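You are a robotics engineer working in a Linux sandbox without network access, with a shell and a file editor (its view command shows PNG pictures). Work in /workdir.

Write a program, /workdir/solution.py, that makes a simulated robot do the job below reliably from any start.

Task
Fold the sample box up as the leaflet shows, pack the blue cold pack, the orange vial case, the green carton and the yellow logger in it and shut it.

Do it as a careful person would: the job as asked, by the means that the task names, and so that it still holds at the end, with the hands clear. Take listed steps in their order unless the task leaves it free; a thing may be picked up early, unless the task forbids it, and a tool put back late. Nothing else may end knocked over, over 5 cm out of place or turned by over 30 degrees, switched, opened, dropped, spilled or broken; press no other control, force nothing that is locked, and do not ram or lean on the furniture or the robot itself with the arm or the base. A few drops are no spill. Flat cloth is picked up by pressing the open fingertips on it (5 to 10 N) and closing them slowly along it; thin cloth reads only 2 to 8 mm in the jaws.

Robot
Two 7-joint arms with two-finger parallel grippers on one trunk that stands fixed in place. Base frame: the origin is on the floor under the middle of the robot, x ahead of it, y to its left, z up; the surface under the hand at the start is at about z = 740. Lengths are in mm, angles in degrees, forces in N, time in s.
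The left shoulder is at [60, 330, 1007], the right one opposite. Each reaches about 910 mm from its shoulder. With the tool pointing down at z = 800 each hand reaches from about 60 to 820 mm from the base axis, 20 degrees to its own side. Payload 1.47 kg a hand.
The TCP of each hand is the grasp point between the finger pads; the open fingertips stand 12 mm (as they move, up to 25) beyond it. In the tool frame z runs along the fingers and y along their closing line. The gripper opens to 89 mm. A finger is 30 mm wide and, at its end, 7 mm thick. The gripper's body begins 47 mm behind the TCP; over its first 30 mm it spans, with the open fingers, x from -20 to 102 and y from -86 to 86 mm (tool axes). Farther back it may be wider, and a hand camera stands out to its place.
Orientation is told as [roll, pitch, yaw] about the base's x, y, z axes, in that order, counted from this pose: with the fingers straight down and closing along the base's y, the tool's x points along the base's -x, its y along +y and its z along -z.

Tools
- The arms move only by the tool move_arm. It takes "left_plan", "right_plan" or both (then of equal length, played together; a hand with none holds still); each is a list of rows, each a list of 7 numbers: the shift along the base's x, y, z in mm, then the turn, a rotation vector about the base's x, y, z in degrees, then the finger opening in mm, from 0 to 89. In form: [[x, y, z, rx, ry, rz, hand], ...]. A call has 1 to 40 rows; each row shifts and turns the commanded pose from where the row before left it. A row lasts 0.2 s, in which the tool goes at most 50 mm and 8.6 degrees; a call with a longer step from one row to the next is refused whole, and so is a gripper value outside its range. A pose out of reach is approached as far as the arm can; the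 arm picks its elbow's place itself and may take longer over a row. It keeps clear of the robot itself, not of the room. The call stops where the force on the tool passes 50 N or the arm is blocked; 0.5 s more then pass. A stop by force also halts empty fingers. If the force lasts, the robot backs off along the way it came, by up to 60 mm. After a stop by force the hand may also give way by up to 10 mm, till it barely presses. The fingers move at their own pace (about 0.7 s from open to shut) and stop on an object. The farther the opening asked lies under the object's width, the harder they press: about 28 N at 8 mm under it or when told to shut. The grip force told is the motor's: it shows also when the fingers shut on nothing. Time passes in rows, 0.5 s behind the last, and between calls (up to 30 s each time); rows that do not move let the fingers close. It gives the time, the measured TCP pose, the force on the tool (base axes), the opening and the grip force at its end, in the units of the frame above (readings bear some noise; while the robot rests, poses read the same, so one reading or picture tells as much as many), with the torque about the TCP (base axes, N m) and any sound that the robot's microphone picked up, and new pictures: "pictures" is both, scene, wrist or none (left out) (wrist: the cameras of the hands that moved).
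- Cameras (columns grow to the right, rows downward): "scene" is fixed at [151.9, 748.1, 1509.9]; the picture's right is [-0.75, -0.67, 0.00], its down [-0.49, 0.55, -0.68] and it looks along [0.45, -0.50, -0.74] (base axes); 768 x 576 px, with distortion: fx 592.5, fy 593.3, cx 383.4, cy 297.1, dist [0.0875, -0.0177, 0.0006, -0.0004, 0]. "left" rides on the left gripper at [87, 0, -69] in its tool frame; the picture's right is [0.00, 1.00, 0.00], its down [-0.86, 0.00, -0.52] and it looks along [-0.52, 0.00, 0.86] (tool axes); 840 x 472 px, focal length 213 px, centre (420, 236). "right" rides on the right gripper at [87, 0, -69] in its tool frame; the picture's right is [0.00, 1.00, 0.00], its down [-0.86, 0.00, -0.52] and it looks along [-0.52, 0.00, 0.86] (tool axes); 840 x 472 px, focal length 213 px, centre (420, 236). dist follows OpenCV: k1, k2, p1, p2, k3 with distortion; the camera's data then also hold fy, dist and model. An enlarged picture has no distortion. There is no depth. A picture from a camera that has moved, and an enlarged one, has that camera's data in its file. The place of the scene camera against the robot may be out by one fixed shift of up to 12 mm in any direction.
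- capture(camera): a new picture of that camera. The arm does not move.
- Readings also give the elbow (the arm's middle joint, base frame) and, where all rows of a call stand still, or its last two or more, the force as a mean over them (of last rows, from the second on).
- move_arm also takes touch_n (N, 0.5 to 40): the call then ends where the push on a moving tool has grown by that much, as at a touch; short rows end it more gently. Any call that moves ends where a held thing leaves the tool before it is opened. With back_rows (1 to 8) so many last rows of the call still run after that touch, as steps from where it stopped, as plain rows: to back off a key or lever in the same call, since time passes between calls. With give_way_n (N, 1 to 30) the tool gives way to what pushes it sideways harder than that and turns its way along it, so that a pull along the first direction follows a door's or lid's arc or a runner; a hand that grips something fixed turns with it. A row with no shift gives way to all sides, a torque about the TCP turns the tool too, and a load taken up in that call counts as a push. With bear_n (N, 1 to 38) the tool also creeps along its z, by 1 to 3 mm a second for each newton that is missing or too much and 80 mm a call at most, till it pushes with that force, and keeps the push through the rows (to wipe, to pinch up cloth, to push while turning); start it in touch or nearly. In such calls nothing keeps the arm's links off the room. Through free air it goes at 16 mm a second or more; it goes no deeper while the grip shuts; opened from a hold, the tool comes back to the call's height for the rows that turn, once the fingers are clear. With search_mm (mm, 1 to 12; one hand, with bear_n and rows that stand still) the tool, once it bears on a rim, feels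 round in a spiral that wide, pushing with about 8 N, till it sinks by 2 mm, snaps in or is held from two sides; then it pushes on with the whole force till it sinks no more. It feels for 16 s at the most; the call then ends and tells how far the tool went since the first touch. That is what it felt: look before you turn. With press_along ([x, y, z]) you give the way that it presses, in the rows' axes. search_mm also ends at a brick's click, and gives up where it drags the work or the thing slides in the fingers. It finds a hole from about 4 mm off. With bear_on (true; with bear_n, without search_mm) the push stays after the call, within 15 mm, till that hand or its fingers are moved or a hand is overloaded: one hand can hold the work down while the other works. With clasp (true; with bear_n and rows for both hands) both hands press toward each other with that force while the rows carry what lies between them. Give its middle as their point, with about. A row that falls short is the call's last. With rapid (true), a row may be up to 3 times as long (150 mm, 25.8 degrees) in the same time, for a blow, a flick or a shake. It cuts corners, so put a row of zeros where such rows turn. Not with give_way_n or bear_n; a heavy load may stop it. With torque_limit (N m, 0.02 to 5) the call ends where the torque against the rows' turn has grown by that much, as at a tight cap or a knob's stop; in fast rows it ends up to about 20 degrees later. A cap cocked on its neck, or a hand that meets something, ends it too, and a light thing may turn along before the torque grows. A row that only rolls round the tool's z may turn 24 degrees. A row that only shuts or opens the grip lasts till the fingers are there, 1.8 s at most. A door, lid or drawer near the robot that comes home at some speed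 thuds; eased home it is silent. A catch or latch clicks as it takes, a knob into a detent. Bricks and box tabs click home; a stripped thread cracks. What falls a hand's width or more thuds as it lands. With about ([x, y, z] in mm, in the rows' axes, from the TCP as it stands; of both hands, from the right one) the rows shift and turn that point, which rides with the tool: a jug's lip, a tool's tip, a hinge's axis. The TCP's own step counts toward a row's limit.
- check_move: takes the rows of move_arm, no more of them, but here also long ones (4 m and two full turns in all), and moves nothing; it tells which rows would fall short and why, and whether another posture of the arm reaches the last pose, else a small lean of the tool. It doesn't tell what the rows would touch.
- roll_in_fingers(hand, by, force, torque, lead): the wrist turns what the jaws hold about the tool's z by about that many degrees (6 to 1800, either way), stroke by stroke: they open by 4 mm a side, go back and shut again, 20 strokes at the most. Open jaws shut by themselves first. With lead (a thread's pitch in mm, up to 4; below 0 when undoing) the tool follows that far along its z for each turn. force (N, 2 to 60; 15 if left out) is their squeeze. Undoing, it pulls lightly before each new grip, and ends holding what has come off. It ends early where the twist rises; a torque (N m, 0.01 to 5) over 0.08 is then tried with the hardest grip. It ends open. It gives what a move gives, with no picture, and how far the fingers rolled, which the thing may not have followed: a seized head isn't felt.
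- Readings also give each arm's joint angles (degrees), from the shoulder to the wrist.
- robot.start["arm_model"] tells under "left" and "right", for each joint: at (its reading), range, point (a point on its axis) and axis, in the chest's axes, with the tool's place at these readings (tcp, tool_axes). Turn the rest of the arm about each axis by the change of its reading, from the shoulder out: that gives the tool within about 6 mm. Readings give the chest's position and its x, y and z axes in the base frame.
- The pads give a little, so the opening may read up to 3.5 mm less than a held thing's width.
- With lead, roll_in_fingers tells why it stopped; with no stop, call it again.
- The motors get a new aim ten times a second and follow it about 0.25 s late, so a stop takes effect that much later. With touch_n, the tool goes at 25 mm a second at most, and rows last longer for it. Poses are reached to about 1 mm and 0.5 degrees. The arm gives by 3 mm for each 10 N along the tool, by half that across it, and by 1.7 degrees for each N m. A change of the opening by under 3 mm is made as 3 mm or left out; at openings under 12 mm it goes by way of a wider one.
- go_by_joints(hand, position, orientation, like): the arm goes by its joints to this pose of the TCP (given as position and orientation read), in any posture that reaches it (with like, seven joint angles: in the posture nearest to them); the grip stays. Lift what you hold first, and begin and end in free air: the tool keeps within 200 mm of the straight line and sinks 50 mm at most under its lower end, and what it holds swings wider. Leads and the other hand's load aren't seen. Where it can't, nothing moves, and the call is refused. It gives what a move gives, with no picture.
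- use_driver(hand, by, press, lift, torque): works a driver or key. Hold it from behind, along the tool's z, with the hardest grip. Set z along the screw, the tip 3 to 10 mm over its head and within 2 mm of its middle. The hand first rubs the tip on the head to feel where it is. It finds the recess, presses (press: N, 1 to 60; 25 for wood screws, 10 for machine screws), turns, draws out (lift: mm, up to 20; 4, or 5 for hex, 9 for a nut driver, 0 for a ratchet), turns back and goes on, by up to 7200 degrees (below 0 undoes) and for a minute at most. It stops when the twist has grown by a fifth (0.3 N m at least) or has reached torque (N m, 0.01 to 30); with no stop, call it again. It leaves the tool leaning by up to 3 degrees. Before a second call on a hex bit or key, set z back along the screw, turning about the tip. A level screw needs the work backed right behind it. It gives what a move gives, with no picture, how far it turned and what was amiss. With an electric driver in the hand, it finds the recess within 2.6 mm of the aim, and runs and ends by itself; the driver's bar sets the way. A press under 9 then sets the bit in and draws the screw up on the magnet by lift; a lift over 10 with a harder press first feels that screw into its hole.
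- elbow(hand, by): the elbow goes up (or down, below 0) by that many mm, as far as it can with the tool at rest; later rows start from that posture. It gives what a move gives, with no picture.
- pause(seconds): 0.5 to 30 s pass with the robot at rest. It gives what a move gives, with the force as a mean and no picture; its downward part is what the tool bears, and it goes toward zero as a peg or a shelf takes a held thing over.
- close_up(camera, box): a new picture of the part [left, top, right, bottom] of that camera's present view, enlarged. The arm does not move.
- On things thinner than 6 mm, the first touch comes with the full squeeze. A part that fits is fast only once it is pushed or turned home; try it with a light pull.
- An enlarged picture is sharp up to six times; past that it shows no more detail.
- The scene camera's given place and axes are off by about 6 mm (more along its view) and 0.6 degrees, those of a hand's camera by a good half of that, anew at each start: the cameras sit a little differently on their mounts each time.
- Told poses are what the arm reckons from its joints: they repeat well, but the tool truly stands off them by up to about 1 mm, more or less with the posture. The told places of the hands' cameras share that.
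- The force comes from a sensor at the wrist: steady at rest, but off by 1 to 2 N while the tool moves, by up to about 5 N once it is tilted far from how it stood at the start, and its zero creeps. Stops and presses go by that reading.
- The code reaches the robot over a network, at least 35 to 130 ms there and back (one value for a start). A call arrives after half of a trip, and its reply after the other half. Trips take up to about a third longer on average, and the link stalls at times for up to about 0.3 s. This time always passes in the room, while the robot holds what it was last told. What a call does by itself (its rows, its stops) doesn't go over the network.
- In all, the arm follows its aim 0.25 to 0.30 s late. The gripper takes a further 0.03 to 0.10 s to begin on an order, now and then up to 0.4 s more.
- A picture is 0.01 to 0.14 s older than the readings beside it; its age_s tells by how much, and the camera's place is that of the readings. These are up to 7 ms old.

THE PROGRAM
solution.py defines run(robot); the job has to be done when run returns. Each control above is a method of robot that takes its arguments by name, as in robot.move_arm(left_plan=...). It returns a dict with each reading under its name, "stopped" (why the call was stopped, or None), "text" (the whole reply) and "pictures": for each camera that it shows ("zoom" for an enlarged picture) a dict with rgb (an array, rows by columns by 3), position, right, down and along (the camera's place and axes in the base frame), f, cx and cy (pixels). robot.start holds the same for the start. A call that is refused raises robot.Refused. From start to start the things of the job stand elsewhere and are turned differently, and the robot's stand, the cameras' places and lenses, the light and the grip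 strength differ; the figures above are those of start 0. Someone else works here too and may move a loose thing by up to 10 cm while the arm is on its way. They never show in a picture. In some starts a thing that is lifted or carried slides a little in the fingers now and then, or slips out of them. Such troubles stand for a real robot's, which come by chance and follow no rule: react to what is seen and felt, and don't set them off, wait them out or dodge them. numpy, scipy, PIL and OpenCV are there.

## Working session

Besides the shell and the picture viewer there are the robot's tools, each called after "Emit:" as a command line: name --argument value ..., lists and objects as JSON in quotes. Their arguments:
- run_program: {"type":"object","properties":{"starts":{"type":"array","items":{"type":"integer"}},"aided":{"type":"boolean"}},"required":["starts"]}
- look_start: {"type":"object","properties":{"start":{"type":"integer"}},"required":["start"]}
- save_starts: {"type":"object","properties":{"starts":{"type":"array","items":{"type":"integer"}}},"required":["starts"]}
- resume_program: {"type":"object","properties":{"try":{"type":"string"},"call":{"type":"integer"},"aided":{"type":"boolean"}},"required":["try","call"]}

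Start 0 reads:
t: 0.0
left_position: [470.6, 236.9, 999.5]
left_orientation: [0.0, 0.0, 0.0]
left_ft_force: [0.0, 0.0, 0.0]
left_torque: [0.0, 0.0, 0.0]
left_grip_width: 88.8
left_finger_force: 0.1
left_joint angles: [79.5, -22.2, -58.8, 122.0, -20.0, 71.0, -150.5]
left_elbow: [89.0, 421.8, 1288.0]
right_position: [441.5, -136.9, 1054.7]
right_orientation: [0.1, 0.1, -0.1]
right_ft_force: [0.0, 0.0, 0.0]
right_torque: [0.0, 0.0, 0.0]
right_grip_width: 88.8
right_finger_force: 0.0
right_joint angles: [56.0, -11.3, -26.4, 113.2, -5.0, 77.0, -148.8]
right_elbow: [73.0, -351.9, 1303.8]
chest position: [-0.0, 0.1, 1007.0]
chest axes: [[1.0, 0.0, 0.0], [0.0, 1.0, 0.0], [0.0, 0.0, 1.0]]
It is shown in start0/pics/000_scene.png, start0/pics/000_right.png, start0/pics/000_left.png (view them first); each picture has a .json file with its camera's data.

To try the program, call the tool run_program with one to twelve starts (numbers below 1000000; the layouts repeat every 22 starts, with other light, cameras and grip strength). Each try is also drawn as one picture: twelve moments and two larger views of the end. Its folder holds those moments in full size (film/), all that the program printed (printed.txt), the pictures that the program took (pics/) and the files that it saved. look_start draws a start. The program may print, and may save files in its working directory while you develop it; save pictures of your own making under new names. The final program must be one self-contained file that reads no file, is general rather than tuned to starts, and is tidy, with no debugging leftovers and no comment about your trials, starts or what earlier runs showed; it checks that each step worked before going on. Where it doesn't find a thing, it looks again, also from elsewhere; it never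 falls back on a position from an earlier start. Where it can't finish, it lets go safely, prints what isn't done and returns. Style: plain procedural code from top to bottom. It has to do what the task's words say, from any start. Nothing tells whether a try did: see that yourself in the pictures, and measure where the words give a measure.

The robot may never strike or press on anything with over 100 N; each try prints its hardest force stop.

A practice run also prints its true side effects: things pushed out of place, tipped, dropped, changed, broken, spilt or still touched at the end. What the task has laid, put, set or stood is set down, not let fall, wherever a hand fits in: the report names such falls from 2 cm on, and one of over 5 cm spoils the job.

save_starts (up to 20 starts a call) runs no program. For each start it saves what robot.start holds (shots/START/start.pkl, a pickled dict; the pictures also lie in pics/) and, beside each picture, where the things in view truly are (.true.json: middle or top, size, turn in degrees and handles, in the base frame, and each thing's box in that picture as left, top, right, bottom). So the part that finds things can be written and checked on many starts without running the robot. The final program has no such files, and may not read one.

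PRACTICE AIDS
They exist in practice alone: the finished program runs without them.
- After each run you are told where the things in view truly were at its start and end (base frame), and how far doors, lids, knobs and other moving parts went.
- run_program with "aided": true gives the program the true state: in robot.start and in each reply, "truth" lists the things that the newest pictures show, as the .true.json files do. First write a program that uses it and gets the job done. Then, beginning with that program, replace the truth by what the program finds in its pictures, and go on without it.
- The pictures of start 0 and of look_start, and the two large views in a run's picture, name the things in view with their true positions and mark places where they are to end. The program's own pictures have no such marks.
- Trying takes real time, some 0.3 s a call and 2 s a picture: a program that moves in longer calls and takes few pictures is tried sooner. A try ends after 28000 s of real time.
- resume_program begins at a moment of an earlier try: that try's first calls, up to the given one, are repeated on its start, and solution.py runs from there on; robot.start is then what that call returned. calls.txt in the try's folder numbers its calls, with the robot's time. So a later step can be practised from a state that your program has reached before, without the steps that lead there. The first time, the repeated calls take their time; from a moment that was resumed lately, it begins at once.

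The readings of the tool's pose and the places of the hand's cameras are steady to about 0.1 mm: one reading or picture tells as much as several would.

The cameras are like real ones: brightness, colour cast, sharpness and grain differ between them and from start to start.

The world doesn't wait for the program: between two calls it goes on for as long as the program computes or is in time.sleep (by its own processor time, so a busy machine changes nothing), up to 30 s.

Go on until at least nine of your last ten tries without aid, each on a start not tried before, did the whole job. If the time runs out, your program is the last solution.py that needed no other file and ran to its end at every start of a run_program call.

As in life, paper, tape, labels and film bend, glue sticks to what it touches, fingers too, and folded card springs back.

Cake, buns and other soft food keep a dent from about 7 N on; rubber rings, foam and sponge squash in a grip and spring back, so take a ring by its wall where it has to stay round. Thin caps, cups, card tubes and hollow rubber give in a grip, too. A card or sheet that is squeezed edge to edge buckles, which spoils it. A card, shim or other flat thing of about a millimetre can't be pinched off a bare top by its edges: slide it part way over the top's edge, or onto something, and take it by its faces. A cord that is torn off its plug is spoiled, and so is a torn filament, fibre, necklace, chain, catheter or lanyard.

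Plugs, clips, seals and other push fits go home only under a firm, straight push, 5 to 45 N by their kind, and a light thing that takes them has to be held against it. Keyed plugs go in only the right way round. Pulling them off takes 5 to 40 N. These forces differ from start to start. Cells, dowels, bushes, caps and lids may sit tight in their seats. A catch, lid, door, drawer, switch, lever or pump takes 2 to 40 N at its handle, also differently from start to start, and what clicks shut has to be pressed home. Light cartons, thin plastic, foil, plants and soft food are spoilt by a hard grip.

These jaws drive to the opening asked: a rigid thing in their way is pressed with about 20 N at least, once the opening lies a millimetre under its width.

```bash
cd /workdir; ls -laR . | head -50; cat start0/pics/*.json; nproc; free -g; python3 -c "import cv2, scipy, numpy; print(cv2.__version__, scipy.__version__, numpy.__version__)"
```

```text
.:
total 16
drwxr-xr-x  4 agent agent 4096 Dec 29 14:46 .
drwxr-xr-x 22 root  root  4096 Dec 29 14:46 ..
drwxr-xr-x  2 agent agent 4096 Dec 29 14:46 pics
drwxr-xr-x  3 agent agent 4096 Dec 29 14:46 start0

./pics:
total 8
drwxr-xr-x 2 agent agent 4096 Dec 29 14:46 .
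drwxr-xr-x 4 agent agent 4096 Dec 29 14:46 ..

./start0:
total 12
drwxr-xr-x 3 agent agent 4096 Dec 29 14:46 .
drwxr-xr-x 4 agent agent 4096 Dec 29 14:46 ..
drwxr-xr-x 2 agent agent 4096 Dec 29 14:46 pics

./start0/pics:
total 1760
drwxr-xr-x 2 agent agent   4096 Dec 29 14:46 .
drwxr-xr-x 3 agent agent   4096 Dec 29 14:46 ..
-rw-r--r-- 1 agent agent    195 Jan  1  1970 000_left.json
-rw-r--r-- 1 agent agent 583151 Jan  1  1970 000_left.png
-rw-r--r-- 1 agent agent    192 Jan  1  1970 000_right.json
-rw-r--r-- 1 agent agent 612169 Jan  1  1970 000_right.png
-rw-r--r-- 1 agent agent    276 Jan  1  1970 000_scene.json
-rw-r--r-- 1 agent agent 579322 Jan  1  1970 000_scene.png
{"position": [384.0, 237.5, 1068.2], "right": [0.0013, 1.0, -0.0013], "down": [0.8564, -0.0004, 0.5163], "along": [0.5163, -0.0018, -0.8564], "f": 212.6, "cx": 420.0, "cy": 236.0, "age_s": 0.041}{"position": [355.3, -136.5, 1123.9], "right": [0.0021, 1.0, 0.0], "down": [0.8571, -0.0018, 0.5152], "along": [0.5152, -0.0011, -0.8571], "f": 212.6, "cx": 420.0, "cy": 236.0, "age_s": 0.025}{"position": [151.9, 748.1, 1509.9], "right": [-0.7452, -0.6668, 0.0], "down": [-0.4915, 0.5493, -0.6758], "along": [0.4507, -0.5036, -0.7371], "f": 592.5, "cx": 383.4, "cy": 297.1, "fy": 593.3, "dist": [0.0875, -0.0177, 0.0006, -0.0004, 0], "model": "radial", "age_s": 0.055}2
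               total        used        free      shared  buff/cache   available
Mem:               3           0           3           0           0           3
Swap:              0           0           0
4.12.0 1.16.1 2.3.5
```

View /workdir/start0/pics/000_scene.png

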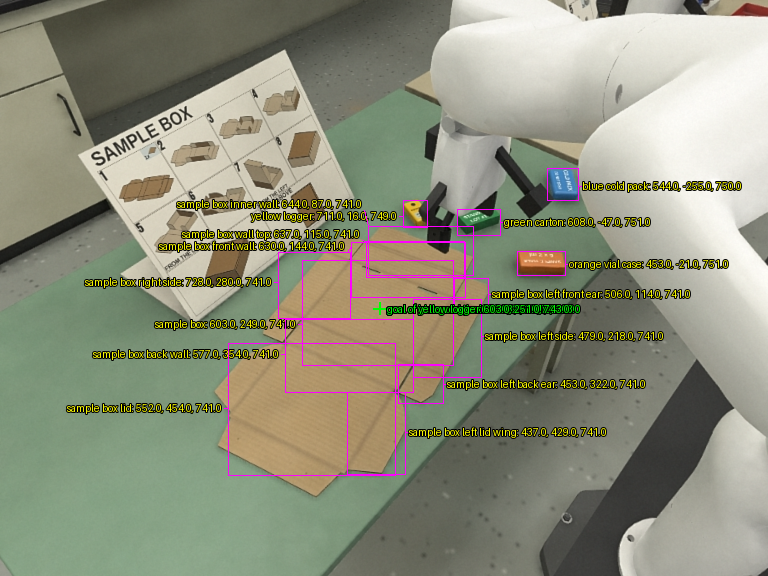

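View /workdir/start0/pics/000_left.png

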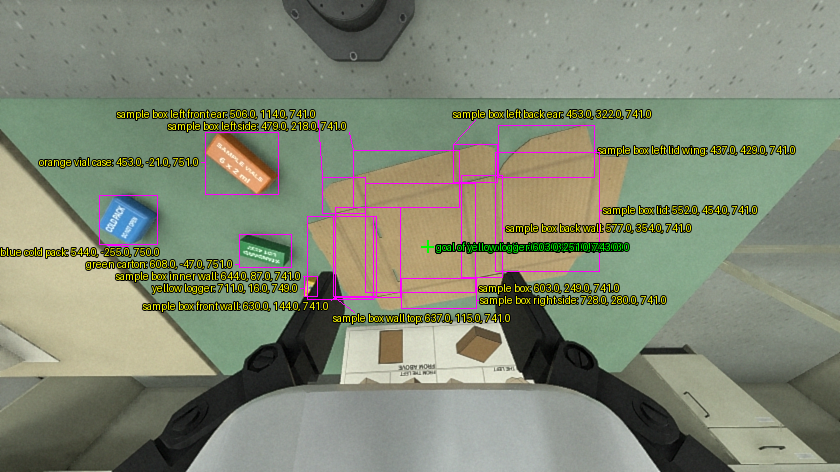

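View /workdir/start0/pics/000_right.png

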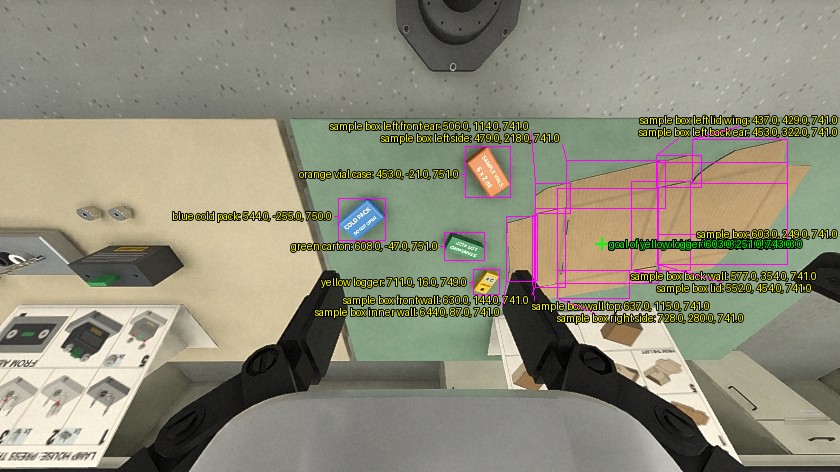

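Emit:
save_starts --starts '[0,1,2,3,4,5,6,7,8,9,10,11,12,13,14,15,16,17,18,19]'

```text
shots/0: start.pkl, pics/000_scene.true.json, pics/000_right.true.json, pics/000_left.true.json
shots/1: start.pkl, pics/000_scene.true.json, pics/000_right.true.json, pics/000_left.true.json
shots/2: start.pkl, pics/000_scene.true.json, pics/000_right.true.json, pics/000_left.true.json
shots/3: start.pkl, pics/000_scene.true.json, pics/000_right.true.json, pics/000_left.true.json
shots/4: start.pkl, pics/000_scene.true.json, pics/000_right.true.json, pics/000_left.true.json
shots/5: start.pkl, pics/000_scene.true.json, pics/000_right.true.json, pics/000_left.true.json
shots/6: start.pkl, pics/000_scene.true.json, pics/000_right.true.json, pics/000_left.true.json
shots/7: start.pkl, pics/000_scene.true.json, pics/000_right.true.json, pics/000_left.true.json
shots/8: start.pkl, pics/000_scene.true.json, pics/000_right.true.json, pics/000_left.true.json
shots/9: start.pkl, pics/000_scene.true.json, pics/000_right.true.json, pics/000_left.true.json
shots/10: start.pkl, pics/000_scene.true.json, pics/000_right.true.json, pics/000_left.true.json
shots/11: start.pkl, pics/000_scene.true.json, pics/000_right.true.json, pics/000_left.true.json
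shots/12: start.pkl, pics/000_scene.true.json, pics/000_right.true.json, pics/000_left.true.json
shots/13: start.pkl, pics/000_scene.true.json, pics/000_right.true.json, pics/000_left.true.json
shots/14: start.pkl, pics/000_scene.true.json, pics/000_right.true.json, pics/000_left.true.json
shots/15: start.pkl, pics/000_scene.true.json, pics/000_right.true.json, pics/000_left.true.json
shots/16: start.pkl, pics/000_scene.true.json, pics/000_right.true.json, pics/000_left.true.json
shots/17: start.pkl, pics/000_scene.true.json, pics/000_right.true.json, pics/000_left.true.json
shots/18: start.pkl, pics/000_scene.true.json, pics/000_right.true.json, pics/000_left.true.json
shots/19: start.pkl, pics/000_scene.true.json, pics/000_right.true.json, pics/000_left.true.json
```

```bash
cd /workdir; cat > solution.py <<'EOF'
import numpy as np
def run(robot):
    print({k:v for k,v in robot.start.items() if k not in('pictures',)})
    r = robot.close_up(camera="scene", box=[70,40,360,320])
    print(r['text'])
    r = robot.close_up(camera="scene", box=[90,120,220,250])
    r = robot.close_up(camera="scene", box=[200,60,330,190])
    r = robot.close_up(camera="scene", box=[130,180,260,310])
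    r = robot.close_up(camera="scene", box=[230,130,360,260])
    r = robot.close_up(camera="scene", box=[200,210,500,510])
EOF
```

```text
(no output)
```

Emit:
run_program --starts '[0]' --aided true

```text
start 0: the program ran to its end; ended at 1 s after 6 calls; force stops 0; side effects: none; picture: runs/002_start0/film.png
truly, at the start (base frame, mm): sample box middle [603.0, 249.0, 741.0], turned 14.0 degrees; blue cold pack middle [544.0, -255.0, 750.0], turned 129.0 degrees; sample box inside top [603.0, 251.0, 743.0], turned 14.0 degrees; orange vial case middle [453.0, -21.0, 751.0], turned 39.0 degrees; green carton middle [608.0, -47.0, 751.0], turned -112.0 degrees; yellow logger middle [711.0, 16.0, 749.0], turned 68.0 degrees; sample box left side middle [479.0, 218.0, 741.0], turned to 0.0 degrees (shut 90.0, open 0.0); sample box left back ear middle [453.0, 322.0, 741.0], turned to 0.0 degrees (shut 90.0, open 0.0); sample box left front ear middle [506.0, 114.0, 741.0], turned to -0.0 degrees (shut 90.0, open 0.0); sample box back wall middle [577.0, 354.0, 741.0], turned to -0.0 degrees (shut 90.0, open 0.0); sample box front wall middle [630.0, 144.0, 741.0], turned to -0.0 degrees (shut 90.0, open 0.0); sample box left lid wing middle [437.0, 429.0, 741.0], turned to 0.0 degrees (shut 90.0, open 0.0); sample box wall top middle [637.0, 115.0, 741.0], turned to -0.0 degrees (shut 90.0, open 0.0); sample box inner wall middle [644.0, 87.0, 741.0], turned to -0.0 degrees (shut 90.0, open 0.0); sample box lid middle [552.0, 454.0, 741.0], turned to 0.0 degrees (shut 90.0, open 0.0); sample box right side middle [728.0, 280.0, 741.0], turned to 0.0 degrees (shut 90.0, open 0.0)
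truly, at the end (base frame, mm): sample box middle [603.0, 249.0, 741.0], turned 14.0 degrees; blue cold pack middle [544.0, -255.0, 750.0], turned 129.0 degrees; sample box inside top [603.0, 251.0, 743.0], turned 14.0 degrees; orange vial case middle [453.0, -21.0, 751.0], turned 39.0 degrees; green carton middle [608.0, -47.0, 751.0], turned -112.0 degrees; yellow logger middle [711.0, 16.0, 749.0], turned 68.0 degrees; sample box left side middle [479.0, 218.0, 741.0], turned to 0.0 degrees (shut 90.0, open 0.0); sample box left back ear middle [453.0, 322.0, 741.0], turned to 0.0 degrees (shut 90.0, open 0.0); sample box left front ear middle [506.0, 114.0, 741.0], turned to -0.0 degrees (shut 90.0, open 0.0); sample box back wall middle [577.0, 354.0, 741.0], turned to -0.0 degrees (shut 90.0, open 0.0); sample box front wall middle [630.0, 144.0, 741.0], turned to -0.0 degrees (shut 90.0, open 0.0); sample box left lid wing middle [437.0, 429.0, 741.0], turned to 0.0 degrees (shut 90.0, open 0.0); sample box wall top middle [637.0, 115.0, 741.0], turned to -0.0 degrees (shut 90.0, open 0.0); sample box inner wall middle [644.0, 87.0, 741.0], turned to -0.0 degrees (shut 90.0, open 0.0); sample box lid middle [552.0, 454.0, 741.0], turned to 0.0 degrees (shut 90.0, open 0.0); sample box right side middle [728.0, 280.0, 741.0], turned to 0.0 degrees (shut 90.0, open 0.0)
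truly, parts that move: sample box left side turns from 90 (shut) to 0 (open) degrees: 0 at the start, 0 to 0 on the way, 0 at the end; sample box left back ear turns from 90 (shut) to 0 (open) degrees: 0 at the start, 0 to 0 on the way, 0 at the end; sample box left front ear turns from 90 (shut) to 0 (open) degrees: -0 at the start, -0 to -0 on the way, -0 at the end; sample box back wall turns from 90 (shut) to 0 (open) degrees: -0 at the start, -0 to -0 on the way, -0 at the end; sample box front wall turns from 90 (shut) to 0 (open) degrees: -0 at the start, -0 to -0 on the way, -0 at the end; sample box left lid wing turns from 90 (shut) to 0 (open) degrees: 0 at the start, 0 to 0 on the way, 0 at the end; sample box wall top turns from 90 (shut) to 0 (open) degrees: -0 at the start, -0 to -0 on the way, -0 at the end; sample box inner wall turns from 90 (shut) to 0 (open) degrees: -0 at the start, -0 to -0 on the way, -0 at the end
me': 'sample box left lid wing', 'centre': [437.0, 429.0, 741.0], 'handles': [[418.0, 437.0, 741.0]], 'moves': 'turns', 'axis': [-0.24, 0.97, 0.0], 'pivot': [458.0, 430.0, 741.0], 'now': 0.0, 'shut_open': [90.0, 0.0]}, {'name': 'sample box wall top', 'centre': [637.0, 115.0, 741.0], 'moves': 'turns', 'axis': [-0.97, -0.24, 0.0], 'pivot': [636.0, 119.0, 741.0], 'now': -0.0, 'shut_open': [90.0, 0.0]}, {'name': 'sample box inner wall', 'centre': [644.0, 87.0, 741.0], 'handles': [[649.0, 69.0, 741.0]], 'moves': 'turns', 'axis': [-0.97, -0.24, 0.0], 'pivot': [638.0, 112.0, 741.0], 'now': -0.0, 'shut_open': [90.0, 0.0]}, {'name': 'sample box lid', 'centre': [552.0, 454.0, 741.0], 'moves': 'turns', 'axis': [0.97, 0.24, 0.0], 'pivot': [571.0, 380.0, 741.0], 'now': 0.0, 'shut_open': [90.0, 0.0]}, {'name': 'sample box right side', 'centre': [728.0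, 280.0, 741.0], 'moves': 'turns', 'axis': [0.24, -0.97, 0.0], 'pivot': [702.0, 274.0, 741.0], 'now': 0.0, 'shut_open': [90.0, 0.0]}], 'arm_model': {'left': {'at': [79.54, -22.24, -58.8, 122.03, -20.01, 71.05, -150.51], 'range': [[-175.0, 175.0], [-116.0, 118.0], [-175.0, 175.0], [-3.0, 181.0], [-175.0, 175.0], [-95.0, 178.0], [-175.0, 175.0]], 'point': [[60.0, 330.0, 0.0], [60.0, 330.0, 0.0], [39.9, 439.0, 271.2], [88.6, 422.4, 281.5], [404.2, 274.5, 239.2], [404.2, 274.5, 239.2], [470.4, 237.1, 142.2]], 'axis': [[0.0, 0.0, -1.0], [0.9834, 0.1815, 0.0], [0.0687, -0.3722, -0.9256], [0.3657, 0.8726, -0.3237], [-0.8233, 0.4655, 0.3247], [0.4922, 0.8705, 0.0], [-0.0001, 0.0001, 1.0]], 'slides': [False, False, False, False, False, False, False], 'tcp': [470.4, 237.0, -7.6], 'tool_axes': [[-1.0, -0.0001, -0.0001], [-0.0001, 1.0, -0.0001], [0.0001, -0.0001, -1.0]]}, 'right': {'at': [55.96, -11.31, -26.35, 113.24, -5.03, 76.97, -148.76], 'range': [[-175.0, 175.0], [-116.0, 118.0], [-175.0, 175.0], [-3.0, 181.0], [-175.0, 175.0], [-95.0, 178.0], [-175.0, 175.0]], 'point': [[60.0, -330.0, 0.0], [60.0, -330.0, 0.0], [27.8, -377.6, 287.3], [73.0, -352.4, 296.5], [376.8, -176.4, 294.5], [376.8, -176.4, 294.5], [441.8, -136.9, 197.5]], 'axis': [[0.0, 0.0, 1.0], [-0.8286, 0.5598, 0.0], [-0.1098, -0.1625, 0.9806], [-0.4989, 0.8623, 0.087], [0.8333, 0.5048, -0.2255], [-0.5178, 0.8555, 0.0017], [-0.0009, 0.0014, -1.0]], 'slides': [False, False, False, False, False, False, False], 'tcp': [441.6, -136.7, 47.7], 'tool_axes': [[-1.0, 0.001, 0.0009], [0.001, 1.0, 0.0014], [-0.0009, 0.0014, -1.0]]}}}
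2.09 times; it has an f, cx and cy of its own
```

```bash
cd /workdir; ls -R runs/002_start0; cat shots/0/pics/000_scene.true.json | python3 -c "
import json,sys
d=json.load(sys.stdin)
print(type(d))
for t in (d if isinstance(d,list) else d.items()): print(t)
"; ls shots/0/pics
```

```text
runs/002_start0:
calls.txt
film
film.png
pics
printed.txt
solution.py

runs/002_start0/film:
00_0s.png
01_0s.png
02_0s.png
03_0s.png
04_0s.png
05_0s.png
06_1s.png
07_1s.png
08_1s.png
09_1s.png
10_1s.png
11_1s.png

runs/002_start0/pics:
000_left.json
000_left.png
000_right.json
000_right.png
000_scene.json
000_scene.png
001_zoom.json
001_zoom.png
002_zoom.json
002_zoom.png
003_zoom.json
003_zoom.png
004_zoom.json
004_zoom.png
005_zoom.json
005_zoom.png
006_zoom.json
006_zoom.png
<class 'dict'>
('time_s', 0.0)
('things', [{'name': 'sample box', 'centre': [603.0, 249.0, 741.0], 'size': [203.0, 163.0, 3.0], 'yaw': 14.0, 'tilt': 0, 'foot_top_z': [740.0, 743.0], 'box': [302, 260, 453, 365]}, {'name': 'blue cold pack', 'centre': [544.0, -255.0, 750.0], 'size': [85.0, 50.0, 20.0], 'yaw': 129.0, 'tilt': 0, 'foot_top_z': [740.0, 760.0], 'box': [547, 168, 578, 200]}, {'name': 'sample box inside', 'top': [603.0, 251.0, 743.0], 'size': [176.0, 126.0], 'yaw': 14.0}, {'name': 'orange vial case', 'centre': [453.0, -21.0, 751.0], 'size': [80.0, 40.0, 22.0], 'yaw': 39.0, 'tilt': 0, 'foot_top_z': [740.0, 762.0], 'box': [517, 251, 565, 275]}, {'name': 'green carton', 'centre': [608.0, -47.0, 751.0], 'size': [75.0, 35.0, 22.0], 'yaw': -112.0, 'tilt': 0, 'foot_top_z': [740.0, 762.0], 'box': [457, 209, 500, 235]}, {'name': 'yellow logger', 'centre': [711.0, 16.0, 749.0], 'size': [34.0, 62.0, 18.0], 'yaw': 68.0, 'tilt': 0, 'foot_top_z': [740.0, 758.0], 'box': [403, 200, 427, 227]}, {'name': 'sample box left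 side', 'centre': [479.0, 218.0, 741.0], 'moves': 'turns', 'axis': [-0.24, 0.97, 0.0], 'pivot': [505.0, 224.0, 741.0], 'now': 0.0, 'shut_open': [90.0, 0.0], 'box': [413, 299, 481, 377]}, {'name': 'sample box left back ear', 'centre': [453.0, 322.0, 741.0], 'handles': [[458.0, 347.0, 741.0]], 'moves': 'turns', 'axis': [0.97, 0.24, 0.0], 'pivot': [460.0, 294.0, 741.0], 'now': 0.0, 'shut_open': [90.0, 0.0], 'box': [398, 364, 443, 403]}, {'name': 'sample box left front ear', 'centre': [506.0, 114.0, 741.0], 'handles': [[521.0, 94.0, 741.0]], 'moves': 'turns', 'axis': [-0.97, -0.24, 0.0], 'pivot': [498.0, 142.0, 741.0], 'now': -0.0, 'shut_open': [90.0, 0.0], 'box': [454, 278, 488, 308]}, {'name': 'sample box back wall', 'centre': [577.0, 354.0, 741.0], 'moves': 'turns', 'axis': [0.97, 0.24, 0.0], 'pivot': [584.0, 328.0, 741.0], 'now': -0.0, 'shut_open': [90.0, 0.0], 'box': [285, 319, 413, 392]}, {'name': 'sample box front wall', 'centre': [630.0, 144.0, 741.0], 'moves': 'turns', 'axis': [-0.97, -0.24, 0.0], 'pivot': [623.0, 170.0, 741.0], 'now': -0.0, 'shut_open': [90.0, 0.0], 'box': [351, 242, 465, 297]}, {'name': 'sample box left lid wing', 'centre': [437.0, 429.0, 741.0], 'handles': [[418.0, 437.0, 741.0]], 'moves': 'turns', 'axis': [-0.24, 0.97, 0.0], 'pivot': [458.0, 430.0, 741.0], 'now': 0.0, 'shut_open': [90.0, 0.0], 'box': [347, 392, 405, 474]}, {'name': 'sample box wall top', 'centre': [637.0, 115.0, 741.0], 'moves': 'turns', 'axis': [-0.97, -0.24, 0.0], 'pivot': [636.0, 119.0, 741.0], 'now': -0.0, 'shut_open': [90.0, 0.0], 'box': [366, 241, 464, 277]}, {'name': 'sample box inner wall', 'centre': [644.0, 87.0, 741.0], 'handles': [[649.0, 69.0, 741.0]], 'moves': 'turns', 'axis': [-0.97, -0.24, 0.0], 'pivot': [638.0, 112.0, 741.0], 'now': -0.0, 'shut_open': [90.0, 0.0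], 'box': [368, 226, 473, 275]}, {'name': 'sample box lid', 'centre': [552.0, 454.0, 741.0], 'moves': 'turns', 'axis': [0.97, 0.24, 0.0], 'pivot': [571.0, 380.0, 741.0], 'now': 0.0, 'shut_open': [90.0, 0.0], 'box': [228, 343, 395, 475]}, {'name': 'sample box right side', 'centre': [728.0, 280.0, 741.0], 'moves': 'turns', 'axis': [0.24, -0.97, 0.0], 'pivot': [702.0, 274.0, 741.0], 'now': 0.0, 'shut_open': [90.0, 0.0], 'box': [278, 252, 350, 318]}])
000_left.json
000_left.png
000_left.true.json
000_right.json
000_right.png
000_right.true.json
000_scene.json
000_scene.png
000_scene.true.json
```

View /workdir/runs/002_start0/pics/001_zoom.png

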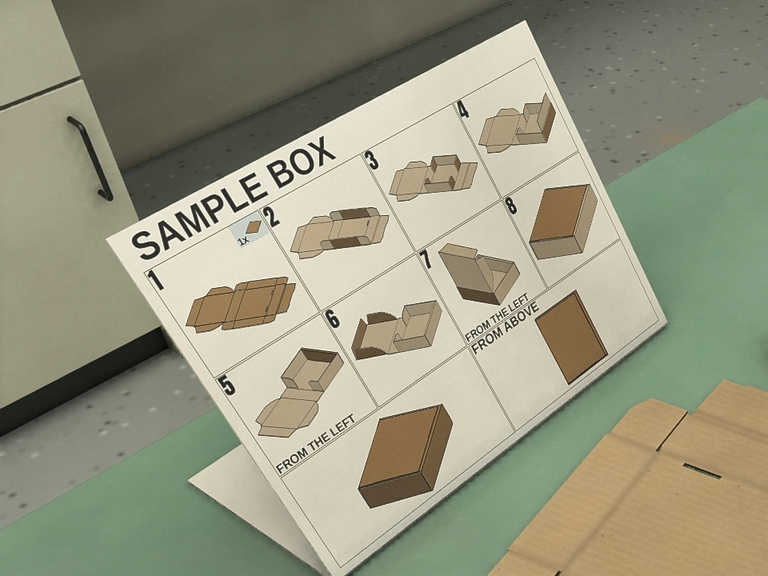

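View /workdir/runs/002_start0/pics/006_zoom.png

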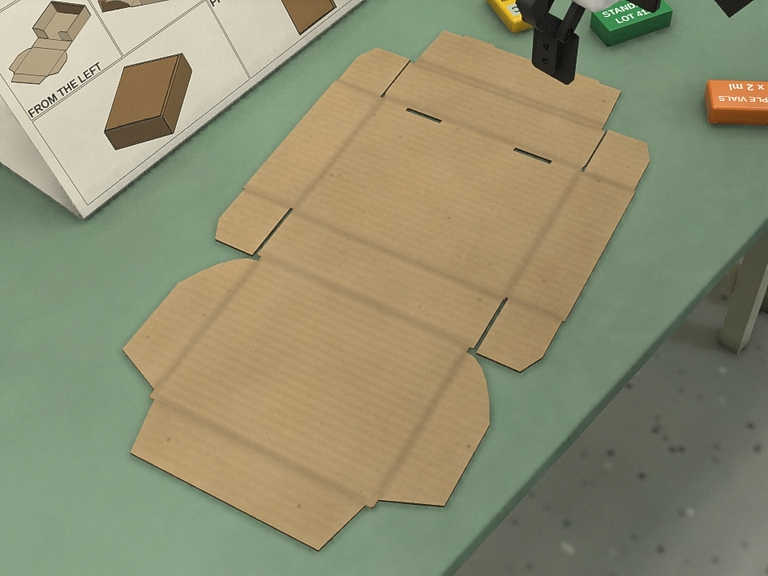

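```bash
cd /workdir; cat > solution.py <<'EOF'
import numpy as np
def run(robot):
    for cx,cy in [(150,185),(195,152),(240,125),(280,100),(180,235),(222,205),(262,175),(303,150),(228,262),(302,205)]:
        r = robot.close_up(camera="scene", box=[cx-48,cy-36,cx+48,cy+36])
    print(r['text'])
EOF
```

```text
(no output)
```

Emit:
run_program --starts '[0]' --aided true

```text
start 0: the program ran to its end; ended at 1 s after 10 calls; force stops 0; side effects: none; picture: runs/003_start0/film.png
truly, at the start (base frame, mm): sample box middle [603.0, 249.0, 741.0], turned 14.0 degrees; blue cold pack middle [544.0, -255.0, 750.0], turned 129.0 degrees; sample box inside top [603.0, 251.0, 743.0], turned 14.0 degrees; orange vial case middle [453.0, -21.0, 751.0], turned 39.0 degrees; green carton middle [608.0, -47.0, 751.0], turned -112.0 degrees; yellow logger middle [711.0, 16.0, 749.0], turned 68.0 degrees; sample box left side middle [479.0, 218.0, 741.0], turned to 0.0 degrees (shut 90.0, open 0.0); sample box left back ear middle [453.0, 322.0, 741.0], turned to 0.0 degrees (shut 90.0, open 0.0); sample box left front ear middle [506.0, 114.0, 741.0], turned to -0.0 degrees (shut 90.0, open 0.0); sample box back wall middle [577.0, 354.0, 741.0], turned to -0.0 degrees (shut 90.0, open 0.0); sample box front wall middle [630.0, 144.0, 741.0], turned to -0.0 degrees (shut 90.0, open 0.0); sample box left lid wing middle [437.0, 429.0, 741.0], turned to 0.0 degrees (shut 90.0, open 0.0); sample box wall top middle [637.0, 115.0, 741.0], turned to -0.0 degrees (shut 90.0, open 0.0); sample box inner wall middle [644.0, 87.0, 741.0], turned to -0.0 degrees (shut 90.0, open 0.0); sample box lid middle [552.0, 454.0, 741.0], turned to 0.0 degrees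 (shut 90.0, open 0.0); sample box right side middle [728.0, 280.0, 741.0], turned to 0.0 degrees (shut 90.0, open 0.0)
truly, at the end (base frame, mm): sample box middle [603.0, 249.0, 741.0], turned 14.0 degrees; blue cold pack middle [544.0, -255.0, 750.0], turned 129.0 degrees; sample box inside top [603.0, 251.0, 743.0], turned 14.0 degrees; orange vial case middle [453.0, -21.0, 751.0], turned 39.0 degrees; green carton middle [608.0, -47.0, 751.0], turned -112.0 degrees; yellow logger middle [711.0, 16.0, 749.0], turned 68.0 degrees; sample box left side middle [479.0, 218.0, 741.0], turned to 0.0 degrees (shut 90.0, open 0.0); sample box left back ear middle [453.0, 322.0, 741.0], turned to 0.0 degrees (shut 90.0, open 0.0); sample box left front ear middle [506.0, 114.0, 741.0], turned to -0.0 degrees (shut 90.0, open 0.0); sample box back wall middle [577.0, 354.0, 741.0], turned to -0.0 degrees (shut 90.0, open 0.0); sample box front wall middle [630.0, 144.0, 741.0], turned to -0.0 degrees (shut 90.0, open 0.0); sample box left lid wing middle [437.0, 429.0, 741.0], turned to 0.0 degrees (shut 90.0, open 0.0); sample box wall top middle [637.0, 115.0, 741.0], turned to -0.0 degrees (shut 90.0, open 0.0); sample box inner wall middle [644.0, 87.0, 741.0], turned to -0.0 degrees (shut 90.0, open 0.0); sample box lid middle [552.0, 454.0, 741.0], turned to 0.0 degrees (shut 90.0, open 0.0); sample box right side middle [728.0, 280.0, 741.0], turned to 0.0 degrees (shut 90.0, open 0.0)
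truly, parts that move: sample box left side turns from 90 (shut) to 0 (open) degrees: 0 at the start, 0 to 0 on the way, 0 at the end; sample box left back ear turns from 90 (shut) to 0 (open) degrees: 0 at the start, 0 to 0 on the way, 0 at the end; sample box left front ear turns from 90 (shut) to 0 (open) degrees: -0 at the start, -0 to -0 on the way, -0 at the end; sample box back wall turns from 90 (shut) to 0 (open) degrees: -0 at the start, -0 to -0 on the way, -0 at the end; sample box front wall turns from 90 (shut) to 0 (open) degrees: -0 at the start, -0 to -0 on the way, -0 at the end; sample box left lid wing turns from 90 (shut) to 0 (open) degrees: 0 at the start, 0 to 0 on the way, 0 at the end; sample box wall top turns from 90 (shut) to 0 (open) degrees: -0 at the start, -0 to -0 on the way, -0 at the end; sample box inner wall turns from 90 (shut) to 0 (open) degrees: -0 at the start, -0 to -0 on the way, -0 at the end
8.03 times; it has an f, cx and cy of its own
```

```bash
cd /workdir; mkdir -p tmp; python3 -c "
import cv2,numpy as np
ims=[cv2.imread(f'runs/003_start0/pics/{i:03d}_zoom.png') for i in range(1,11)]
cv2.imwrite('tmp/leaf_a.png',np.vstack([np.hstack(ims[0:2]),np.hstack(ims[2:4])]))
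cv2.imwrite('tmp/leaf_b.png',np.vstack([np.hstack(ims[4:6]),np.hstack(ims[6:8])]))
"
```

```text
(no output)
```

View /workdir/tmp/leaf_a.png

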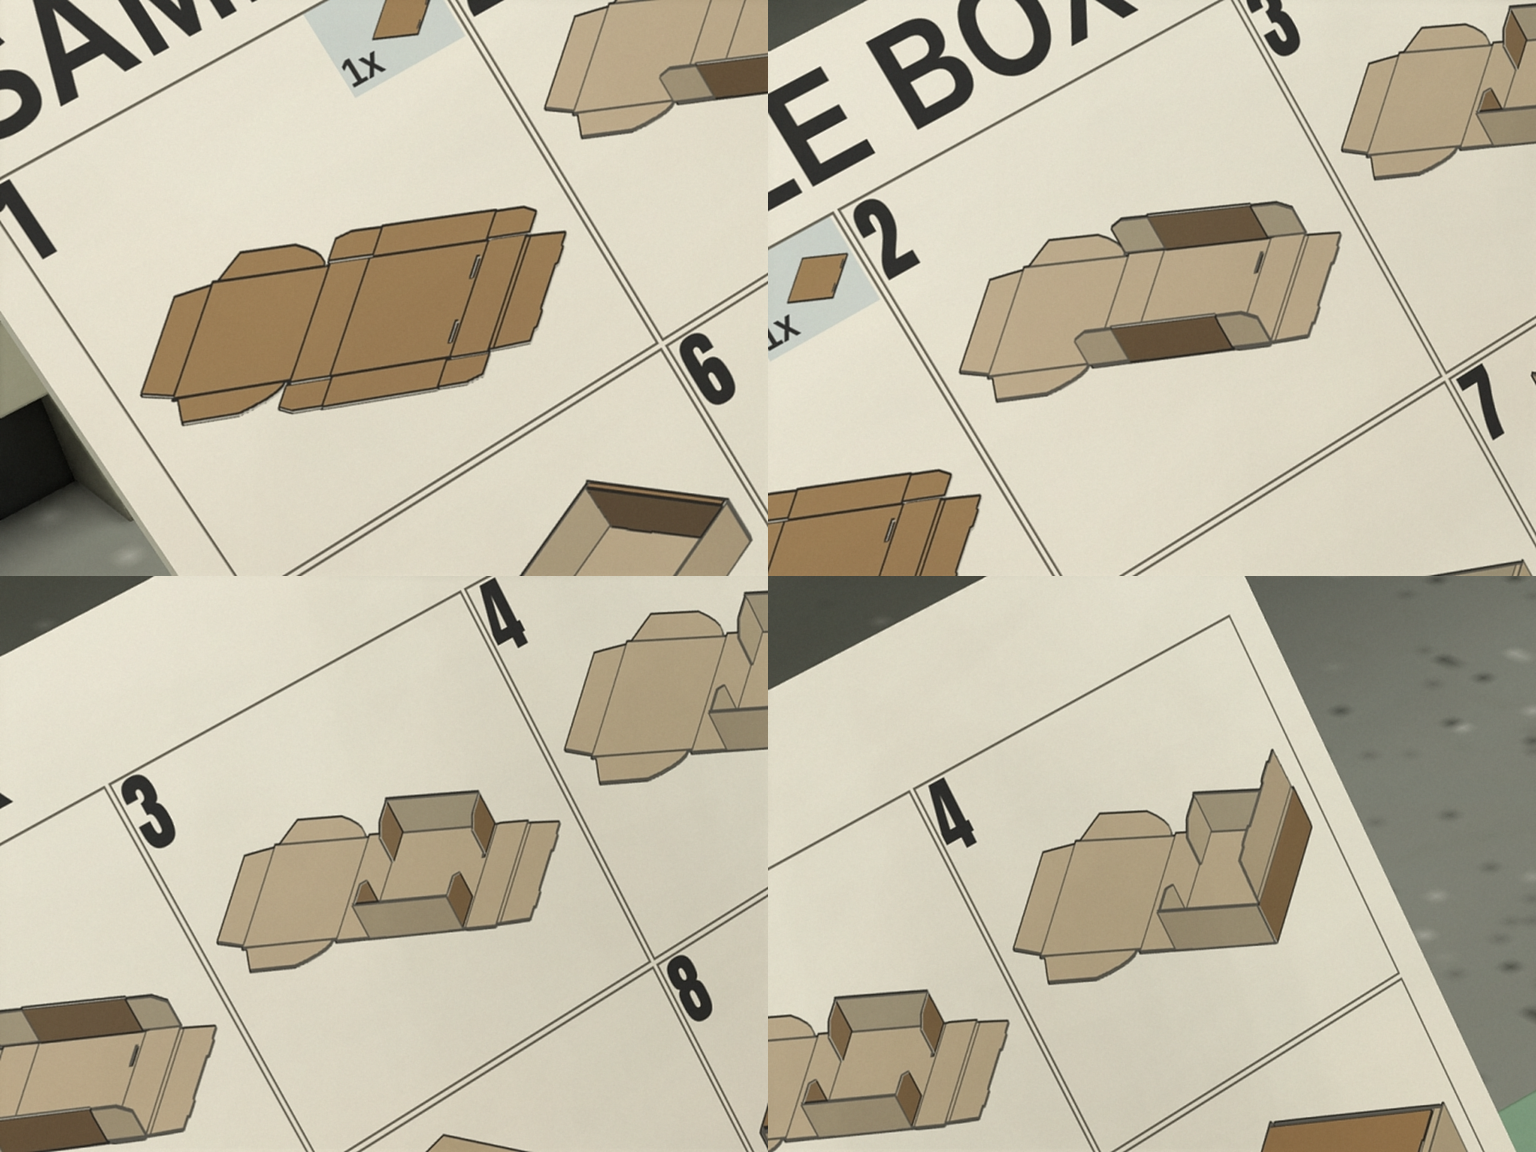

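View /workdir/tmp/leaf_b.png

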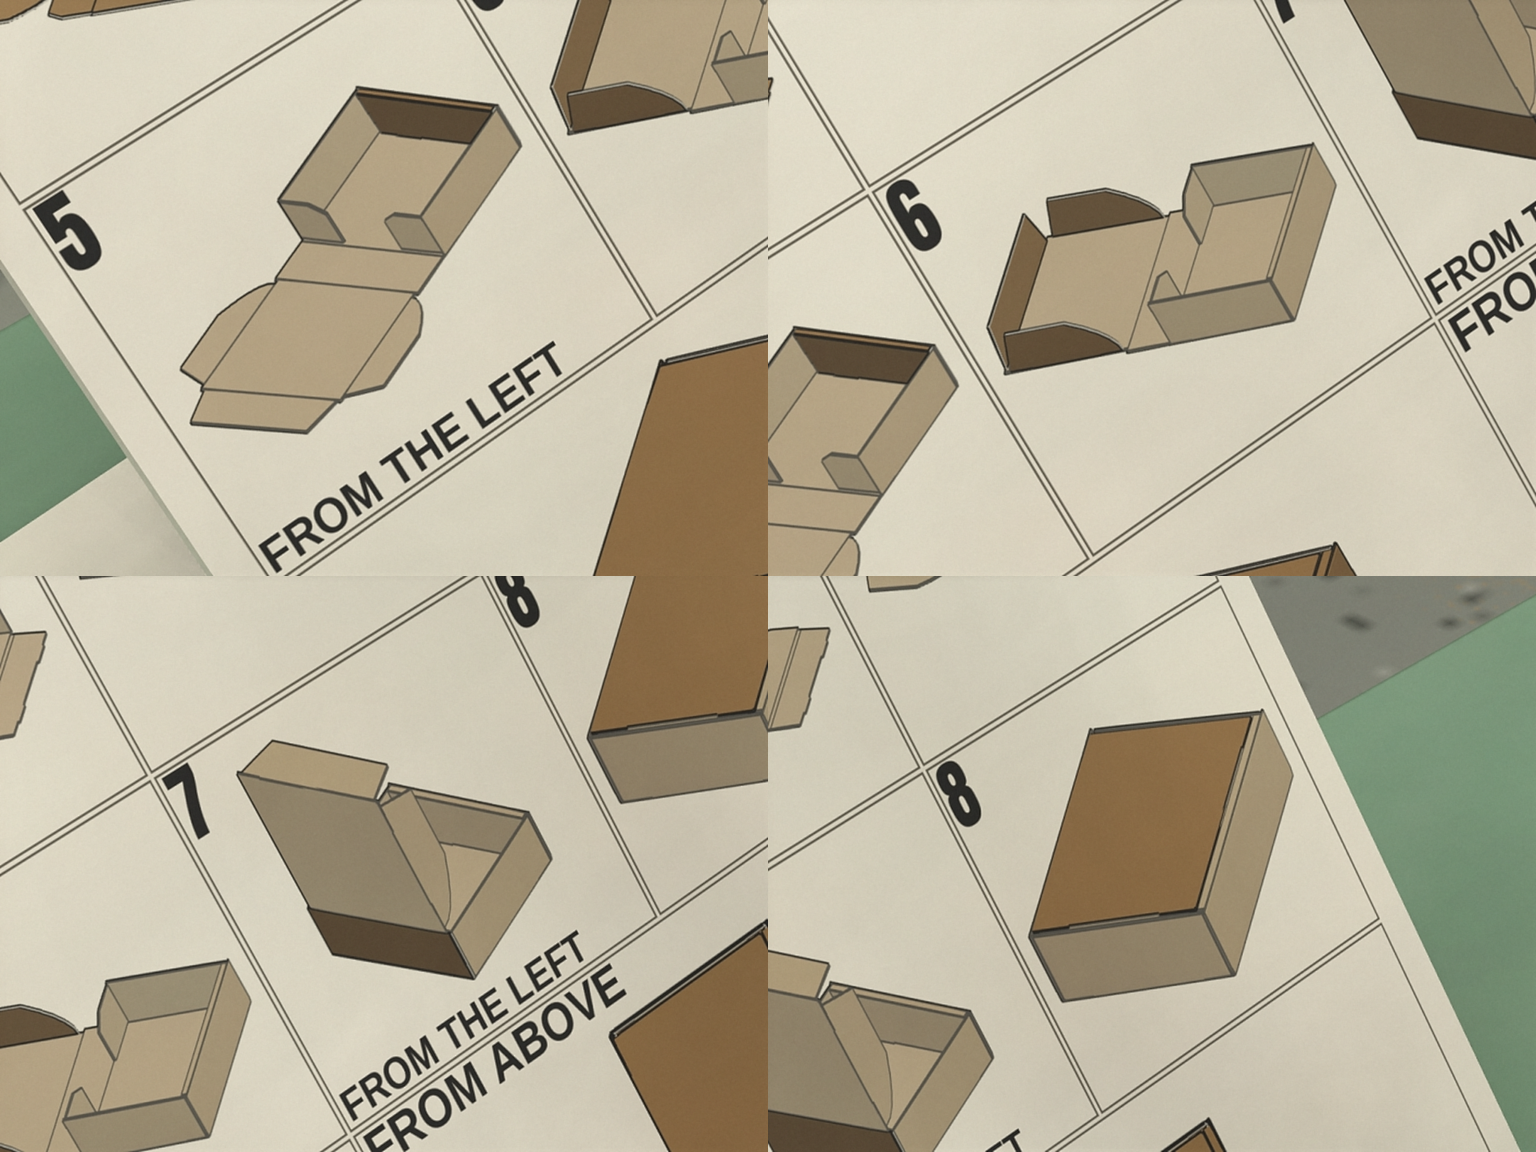

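Emit:
save_starts --starts '[22,23,24,25]'

```text
shots/22: start.pkl, pics/000_scene.true.json, pics/000_right.true.json, pics/000_left.true.json
shots/23: start.pkl, pics/000_scene.true.json, pics/000_right.true.json, pics/000_left.true.json
shots/24: start.pkl, pics/000_scene.true.json, pics/000_right.true.json, pics/000_left.true.json
shots/25: start.pkl, pics/000_scene.true.json, pics/000_right.true.json, pics/000_left.true.json
```

```bash
cd /workdir; python3 -c "
import cv2,numpy as np,json,pickle
ims=[cv2.resize(cv2.imread(f'shots/{i}/pics/000_scene.png'),(384,288),interpolation=cv2.INTER_AREA) for i in range(20)]
for i,m in enumerate(ims): cv2.putText(m,str(i),(5,25),0,0.8,(0,0,255),2)
cv2.imwrite('tmp/all.png',np.vstack([np.hstack(ims[4*j:4*j+4]) for j in range(5)]))
for i in range(20):
    T={}
    for c in ['scene','left','right']:
        for t in json.load(open(f'shots/{i}/pics/000_{c}.true.json'))['things']: T[t['name']]=t
    s=pickle.load(open(f'shots/{i}/start.pkl','rb'))
    print(i,[ (n.split()[0],[int(v) for v in T[n]['centre']],[int(v) for v in T[n]['size']],int(T[n]['yaw'])) for n in ['sample box','blue cold pack','orange vial case','green carton','yellow logger'] if n in T], s['pictures']['scene']['position'], s['chest position'] if 'chest position' in s else None)
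print(s.keys())
"
```

```text
0 [('sample', [603, 249, 741], [203, 163, 3], 14), ('blue', [544, -255, 750], [85, 50, 20], 129), ('orange', [453, -21, 751], [80, 40, 22], 39), ('green', [608, -47, 751], [75, 35, 22], -112), ('yellow', [711, 16, 749], [34, 62, 18], 68)] [ 151.9  748.1 1509.9] [-0.0, 0.1, 1007.0]
1 [('sample', [634, 112, 741], [203, 163, 3], 21), ('blue', [660, -182, 750], [85, 50, 20], 108), ('orange', [542, -132, 751], [80, 40, 22], -21), ('green', [480, -244, 751], [75, 35, 22], -81), ('yellow', [550, -245, 749], [34, 62, 18], 167)] [  -8.8  591.  1333.7] [0.1, 0.0, 1007.0]
2 [('sample', [575, 99, 741], [203, 163, 3], 14), ('blue', [610, -240, 750], [85, 50, 20], -127), ('orange', [466, -117, 751], [80, 40, 22], 153), ('green', [722, -162, 751], [75, 35, 22], -172), ('yellow', [777, -251, 749], [34, 62, 18], -8)] [-115.5 1155.8 1996.6] [0.0, -0.0, 1007.0]
3 [('sample', [503, 209, 741], [203, 163, 3], 8), ('blue', [540, -72, 750], [85, 50, 20], -56), ('orange', [736, -145, 751], [80, 40, 22], 52), ('green', [419, -120, 751], [75, 35, 22], 38), ('yellow', [466, -248, 749], [34, 62, 18], 24)] [ 136.9  853.4 1878.7] [0.1, 0.1, 1007.0]
4 [('sample', [542, 142, 741], [203, 163, 3], -6), ('blue', [798, -50, 750], [85, 50, 20], 144), ('orange', [607, -126, 751], [80, 40, 22], -82), ('green', [440, -171, 751], [75, 35, 22], 140), ('yellow', [495, -304, 749], [34, 62, 18], -1)] [ 179.5  737.6 1474.5] [0.1, -0.0, 1007.0]
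5 [('sample', [613, 224, 741], [203, 163, 3], 36), ('blue', [447, 39, 750], [85, 50, 20], -171), ('orange', [512, -199, 751], [80, 40, 22], -123), ('green', [469, -68, 751], [75, 35, 22], -95), ('yellow', [583, -95, 749], [34, 62, 18], -79)] [ 336.1 -642.4 1351. ] [0.0, 0.1, 1007.1]
6 [('sample', [602, 100, 741], [203, 163, 3], -9), ('blue', [828, -143, 750], [85, 50, 20], 28), ('orange', [685, -290, 751], [80, 40, 22], -59), ('green', [605, -155, 751], [75, 35, 22], -139), ('yellow', [840, -252, 749], [34, 62, 18], 118)] [ 229.2  729.4 1329.8] [0.1, 0.2, 1006.9]
7 [('sample', [563, 126, 741], [203, 163, 3], 142), ('blue', [679, -302, 750], [85, 50, 20], 102), ('orange', [547, -218, 751], [80, 40, 22], 65), ('green', [697, -182, 751], [75, 35, 22], -150), ('yellow', [490, -370, 749], [34, 62, 18], 8)] [ 312.   562.4 1516.9] [-0.0, -0.2, 1007.0]
8 [('sample', [478, 212, 741], [203, 163, 3], 36), ('blue', [482, -88, 750], [85, 50, 20], 39), ('orange', [522, -257, 751], [80, 40, 22], -25), ('green', [400, -224, 751], [75, 35, 22], 0), ('yellow', [579, -121, 749], [34, 62, 18], -95)] [ 193.1 -467.1 1628.8] [-0.1, 0.0, 1006.9]
9 [('sample', [533, 197, 741], [203, 163, 3], 3), ('blue', [535, -140, 750], [85, 50, 20], 177), ('orange', [677, -252, 751], [80, 40, 22], -3), ('green', [734, -71, 751], [75, 35, 22], 94), ('yellow', [482, -61, 749], [34, 62, 18], -122)] [ 222.7  687.8 1548.1] [0.0, -0.0, 1007.1]
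10 [('sample', [598, 76, 741], [203, 163, 3], -5), ('blue', [768, -186, 750], [85, 50, 20], 35), ('orange', [507, -241, 751], [80, 40, 22], 26), ('green', [631, -201, 751], [75, 35, 22], 147), ('yellow', [538, -358, 749], [34, 62, 18], -131)] [ 317.1  515.1 1592.7] [0.1, -0.1, 1007.0]
11 [('sample', [650, 103, 741], [203, 163, 3], 34), ('blue', [496, -368, 750], [85, 50, 20], -47), ('orange', [490, -168, 751], [80, 40, 22], -170), ('green', [783, -328, 751], [75, 35, 22], -160), ('yellow', [721, -183, 749], [34, 62, 18], -2)] [ 135.1  645.9 1930.4] [-0.0, 0.1, 1007.0]
12 [('sample', [644, 158, 741], [203, 163, 3], 12), ('blue', [471, -207, 750], [85, 50, 20], 90), ('orange', [582, -134, 751], [80, 40, 22], 67), ('green', [674, -107, 751], [75, 35, 22], -29), ('yellow', [719, -210, 749], [34, 62, 18], 161)] [ 535.8  824.7 1424.6] [-0.1, -0.3, 1007.0]
13 [('sample', [614, 238, 741], [203, 163, 3], 6), ('blue', [632, -161, 750], [85, 50, 20], 133), ('orange', [637, -349, 751], [80, 40, 22], 85), ('green', [784, -194, 751], [75, 35, 22], 6), ('yellow', [604, -51, 749], [34, 62, 18], -58)] [ 342.4  838.9 1966.8] [-0.0, -0.1, 1006.9]
14 [('sample', [596, 205, 741], [203, 163, 3], 24), ('blue', [560, -101, 750], [85, 50, 20], -107), ('orange', [777, -74, 751], [80, 40, 22], -134), ('green', [457, -140, 751], [75, 35, 22], -46), ('yellow', [673, -67, 749], [34, 62, 18], 120)] [ 112.1  780.9 1378.2] [-0.2, 0.2, 1007.0]
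15 [('sample', [618, 61, 741], [203, 163, 3], 14), ('blue', [573, -275, 750], [85, 50, 20], -154), ('orange', [832, -109, 751], [80, 40, 22], 53), ('green', [712, -212, 751], [75, 35, 22], -51), ('yellow', [678, -340, 749], [34, 62, 18], -115)] [ 433.9  570.5 1589.1] [0.0, 0.0, 1007.0]
16 [('sample', [579, 56, 741], [203, 163, 3], -31), ('blue', [673, -195, 750], [85, 50, 20], -113), ('orange', [776, -221, 751], [80, 40, 22], -175), ('green', [776, -100, 751], [75, 35, 22], -72), ('yellow', [524, -207, 749], [34, 62, 18], -61)] [ 192.7  703.4 1401. ] [0.0, 0.0, 1007.0]
17 [('sample', [562, 330, 741], [203, 163, 3], 0), ('blue', [593, 0, 750], [85, 50, 20], -107), ('orange', [475, -64, 751], [80, 40, 22], 23), ('green', [747, 14, 751], [75, 35, 22], 145), ('yellow', [715, -94, 749], [34, 62, 18], 125)] [  88.9 -506.7 1828.8] [-0.0, 0.1, 1007.0]
18 [('sample', [639, 51, 741], [203, 163, 3], 29), ('blue', [565, -183, 750], [85, 50, 20], -19), ('orange', [515, -317, 751], [80, 40, 22], -120), ('green', [734, -221, 751], [75, 35, 22], 93), ('yellow', [616, -257, 749], [34, 62, 18], 88)] [ 406.2  751.4 1361.3] [-0.0, 0.1, 1006.9]
19 [('sample', [496, 255, 741], [203, 163, 3], -2), ('blue', [653, -217, 750], [85, 50, 20], 114), ('orange', [599, -128, 751], [80, 40, 22], -174), ('green', [547, -43, 751], [75, 35, 22], -107), ('yellow', [797, -39, 749], [34, 62, 18], -59)] [   2.9 -322.8 1469.6] [-0.1, 0.1, 1007.1]
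dict_keys(['stopped', 'text', 't', 'left_position', 'left_orientation', 'left_ft_force', 'left_torque', 'left_grip_width', 'left_finger_force', 'left_joint angles', 'left_elbow', 'right_position', 'right_orientation', 'right_ft_force', 'right_torque', 'right_grip_width', 'right_finger_force', 'right_joint angles', 'right_elbow', 'chest position', 'chest axes', 'pictures', 'arm_model'])
```

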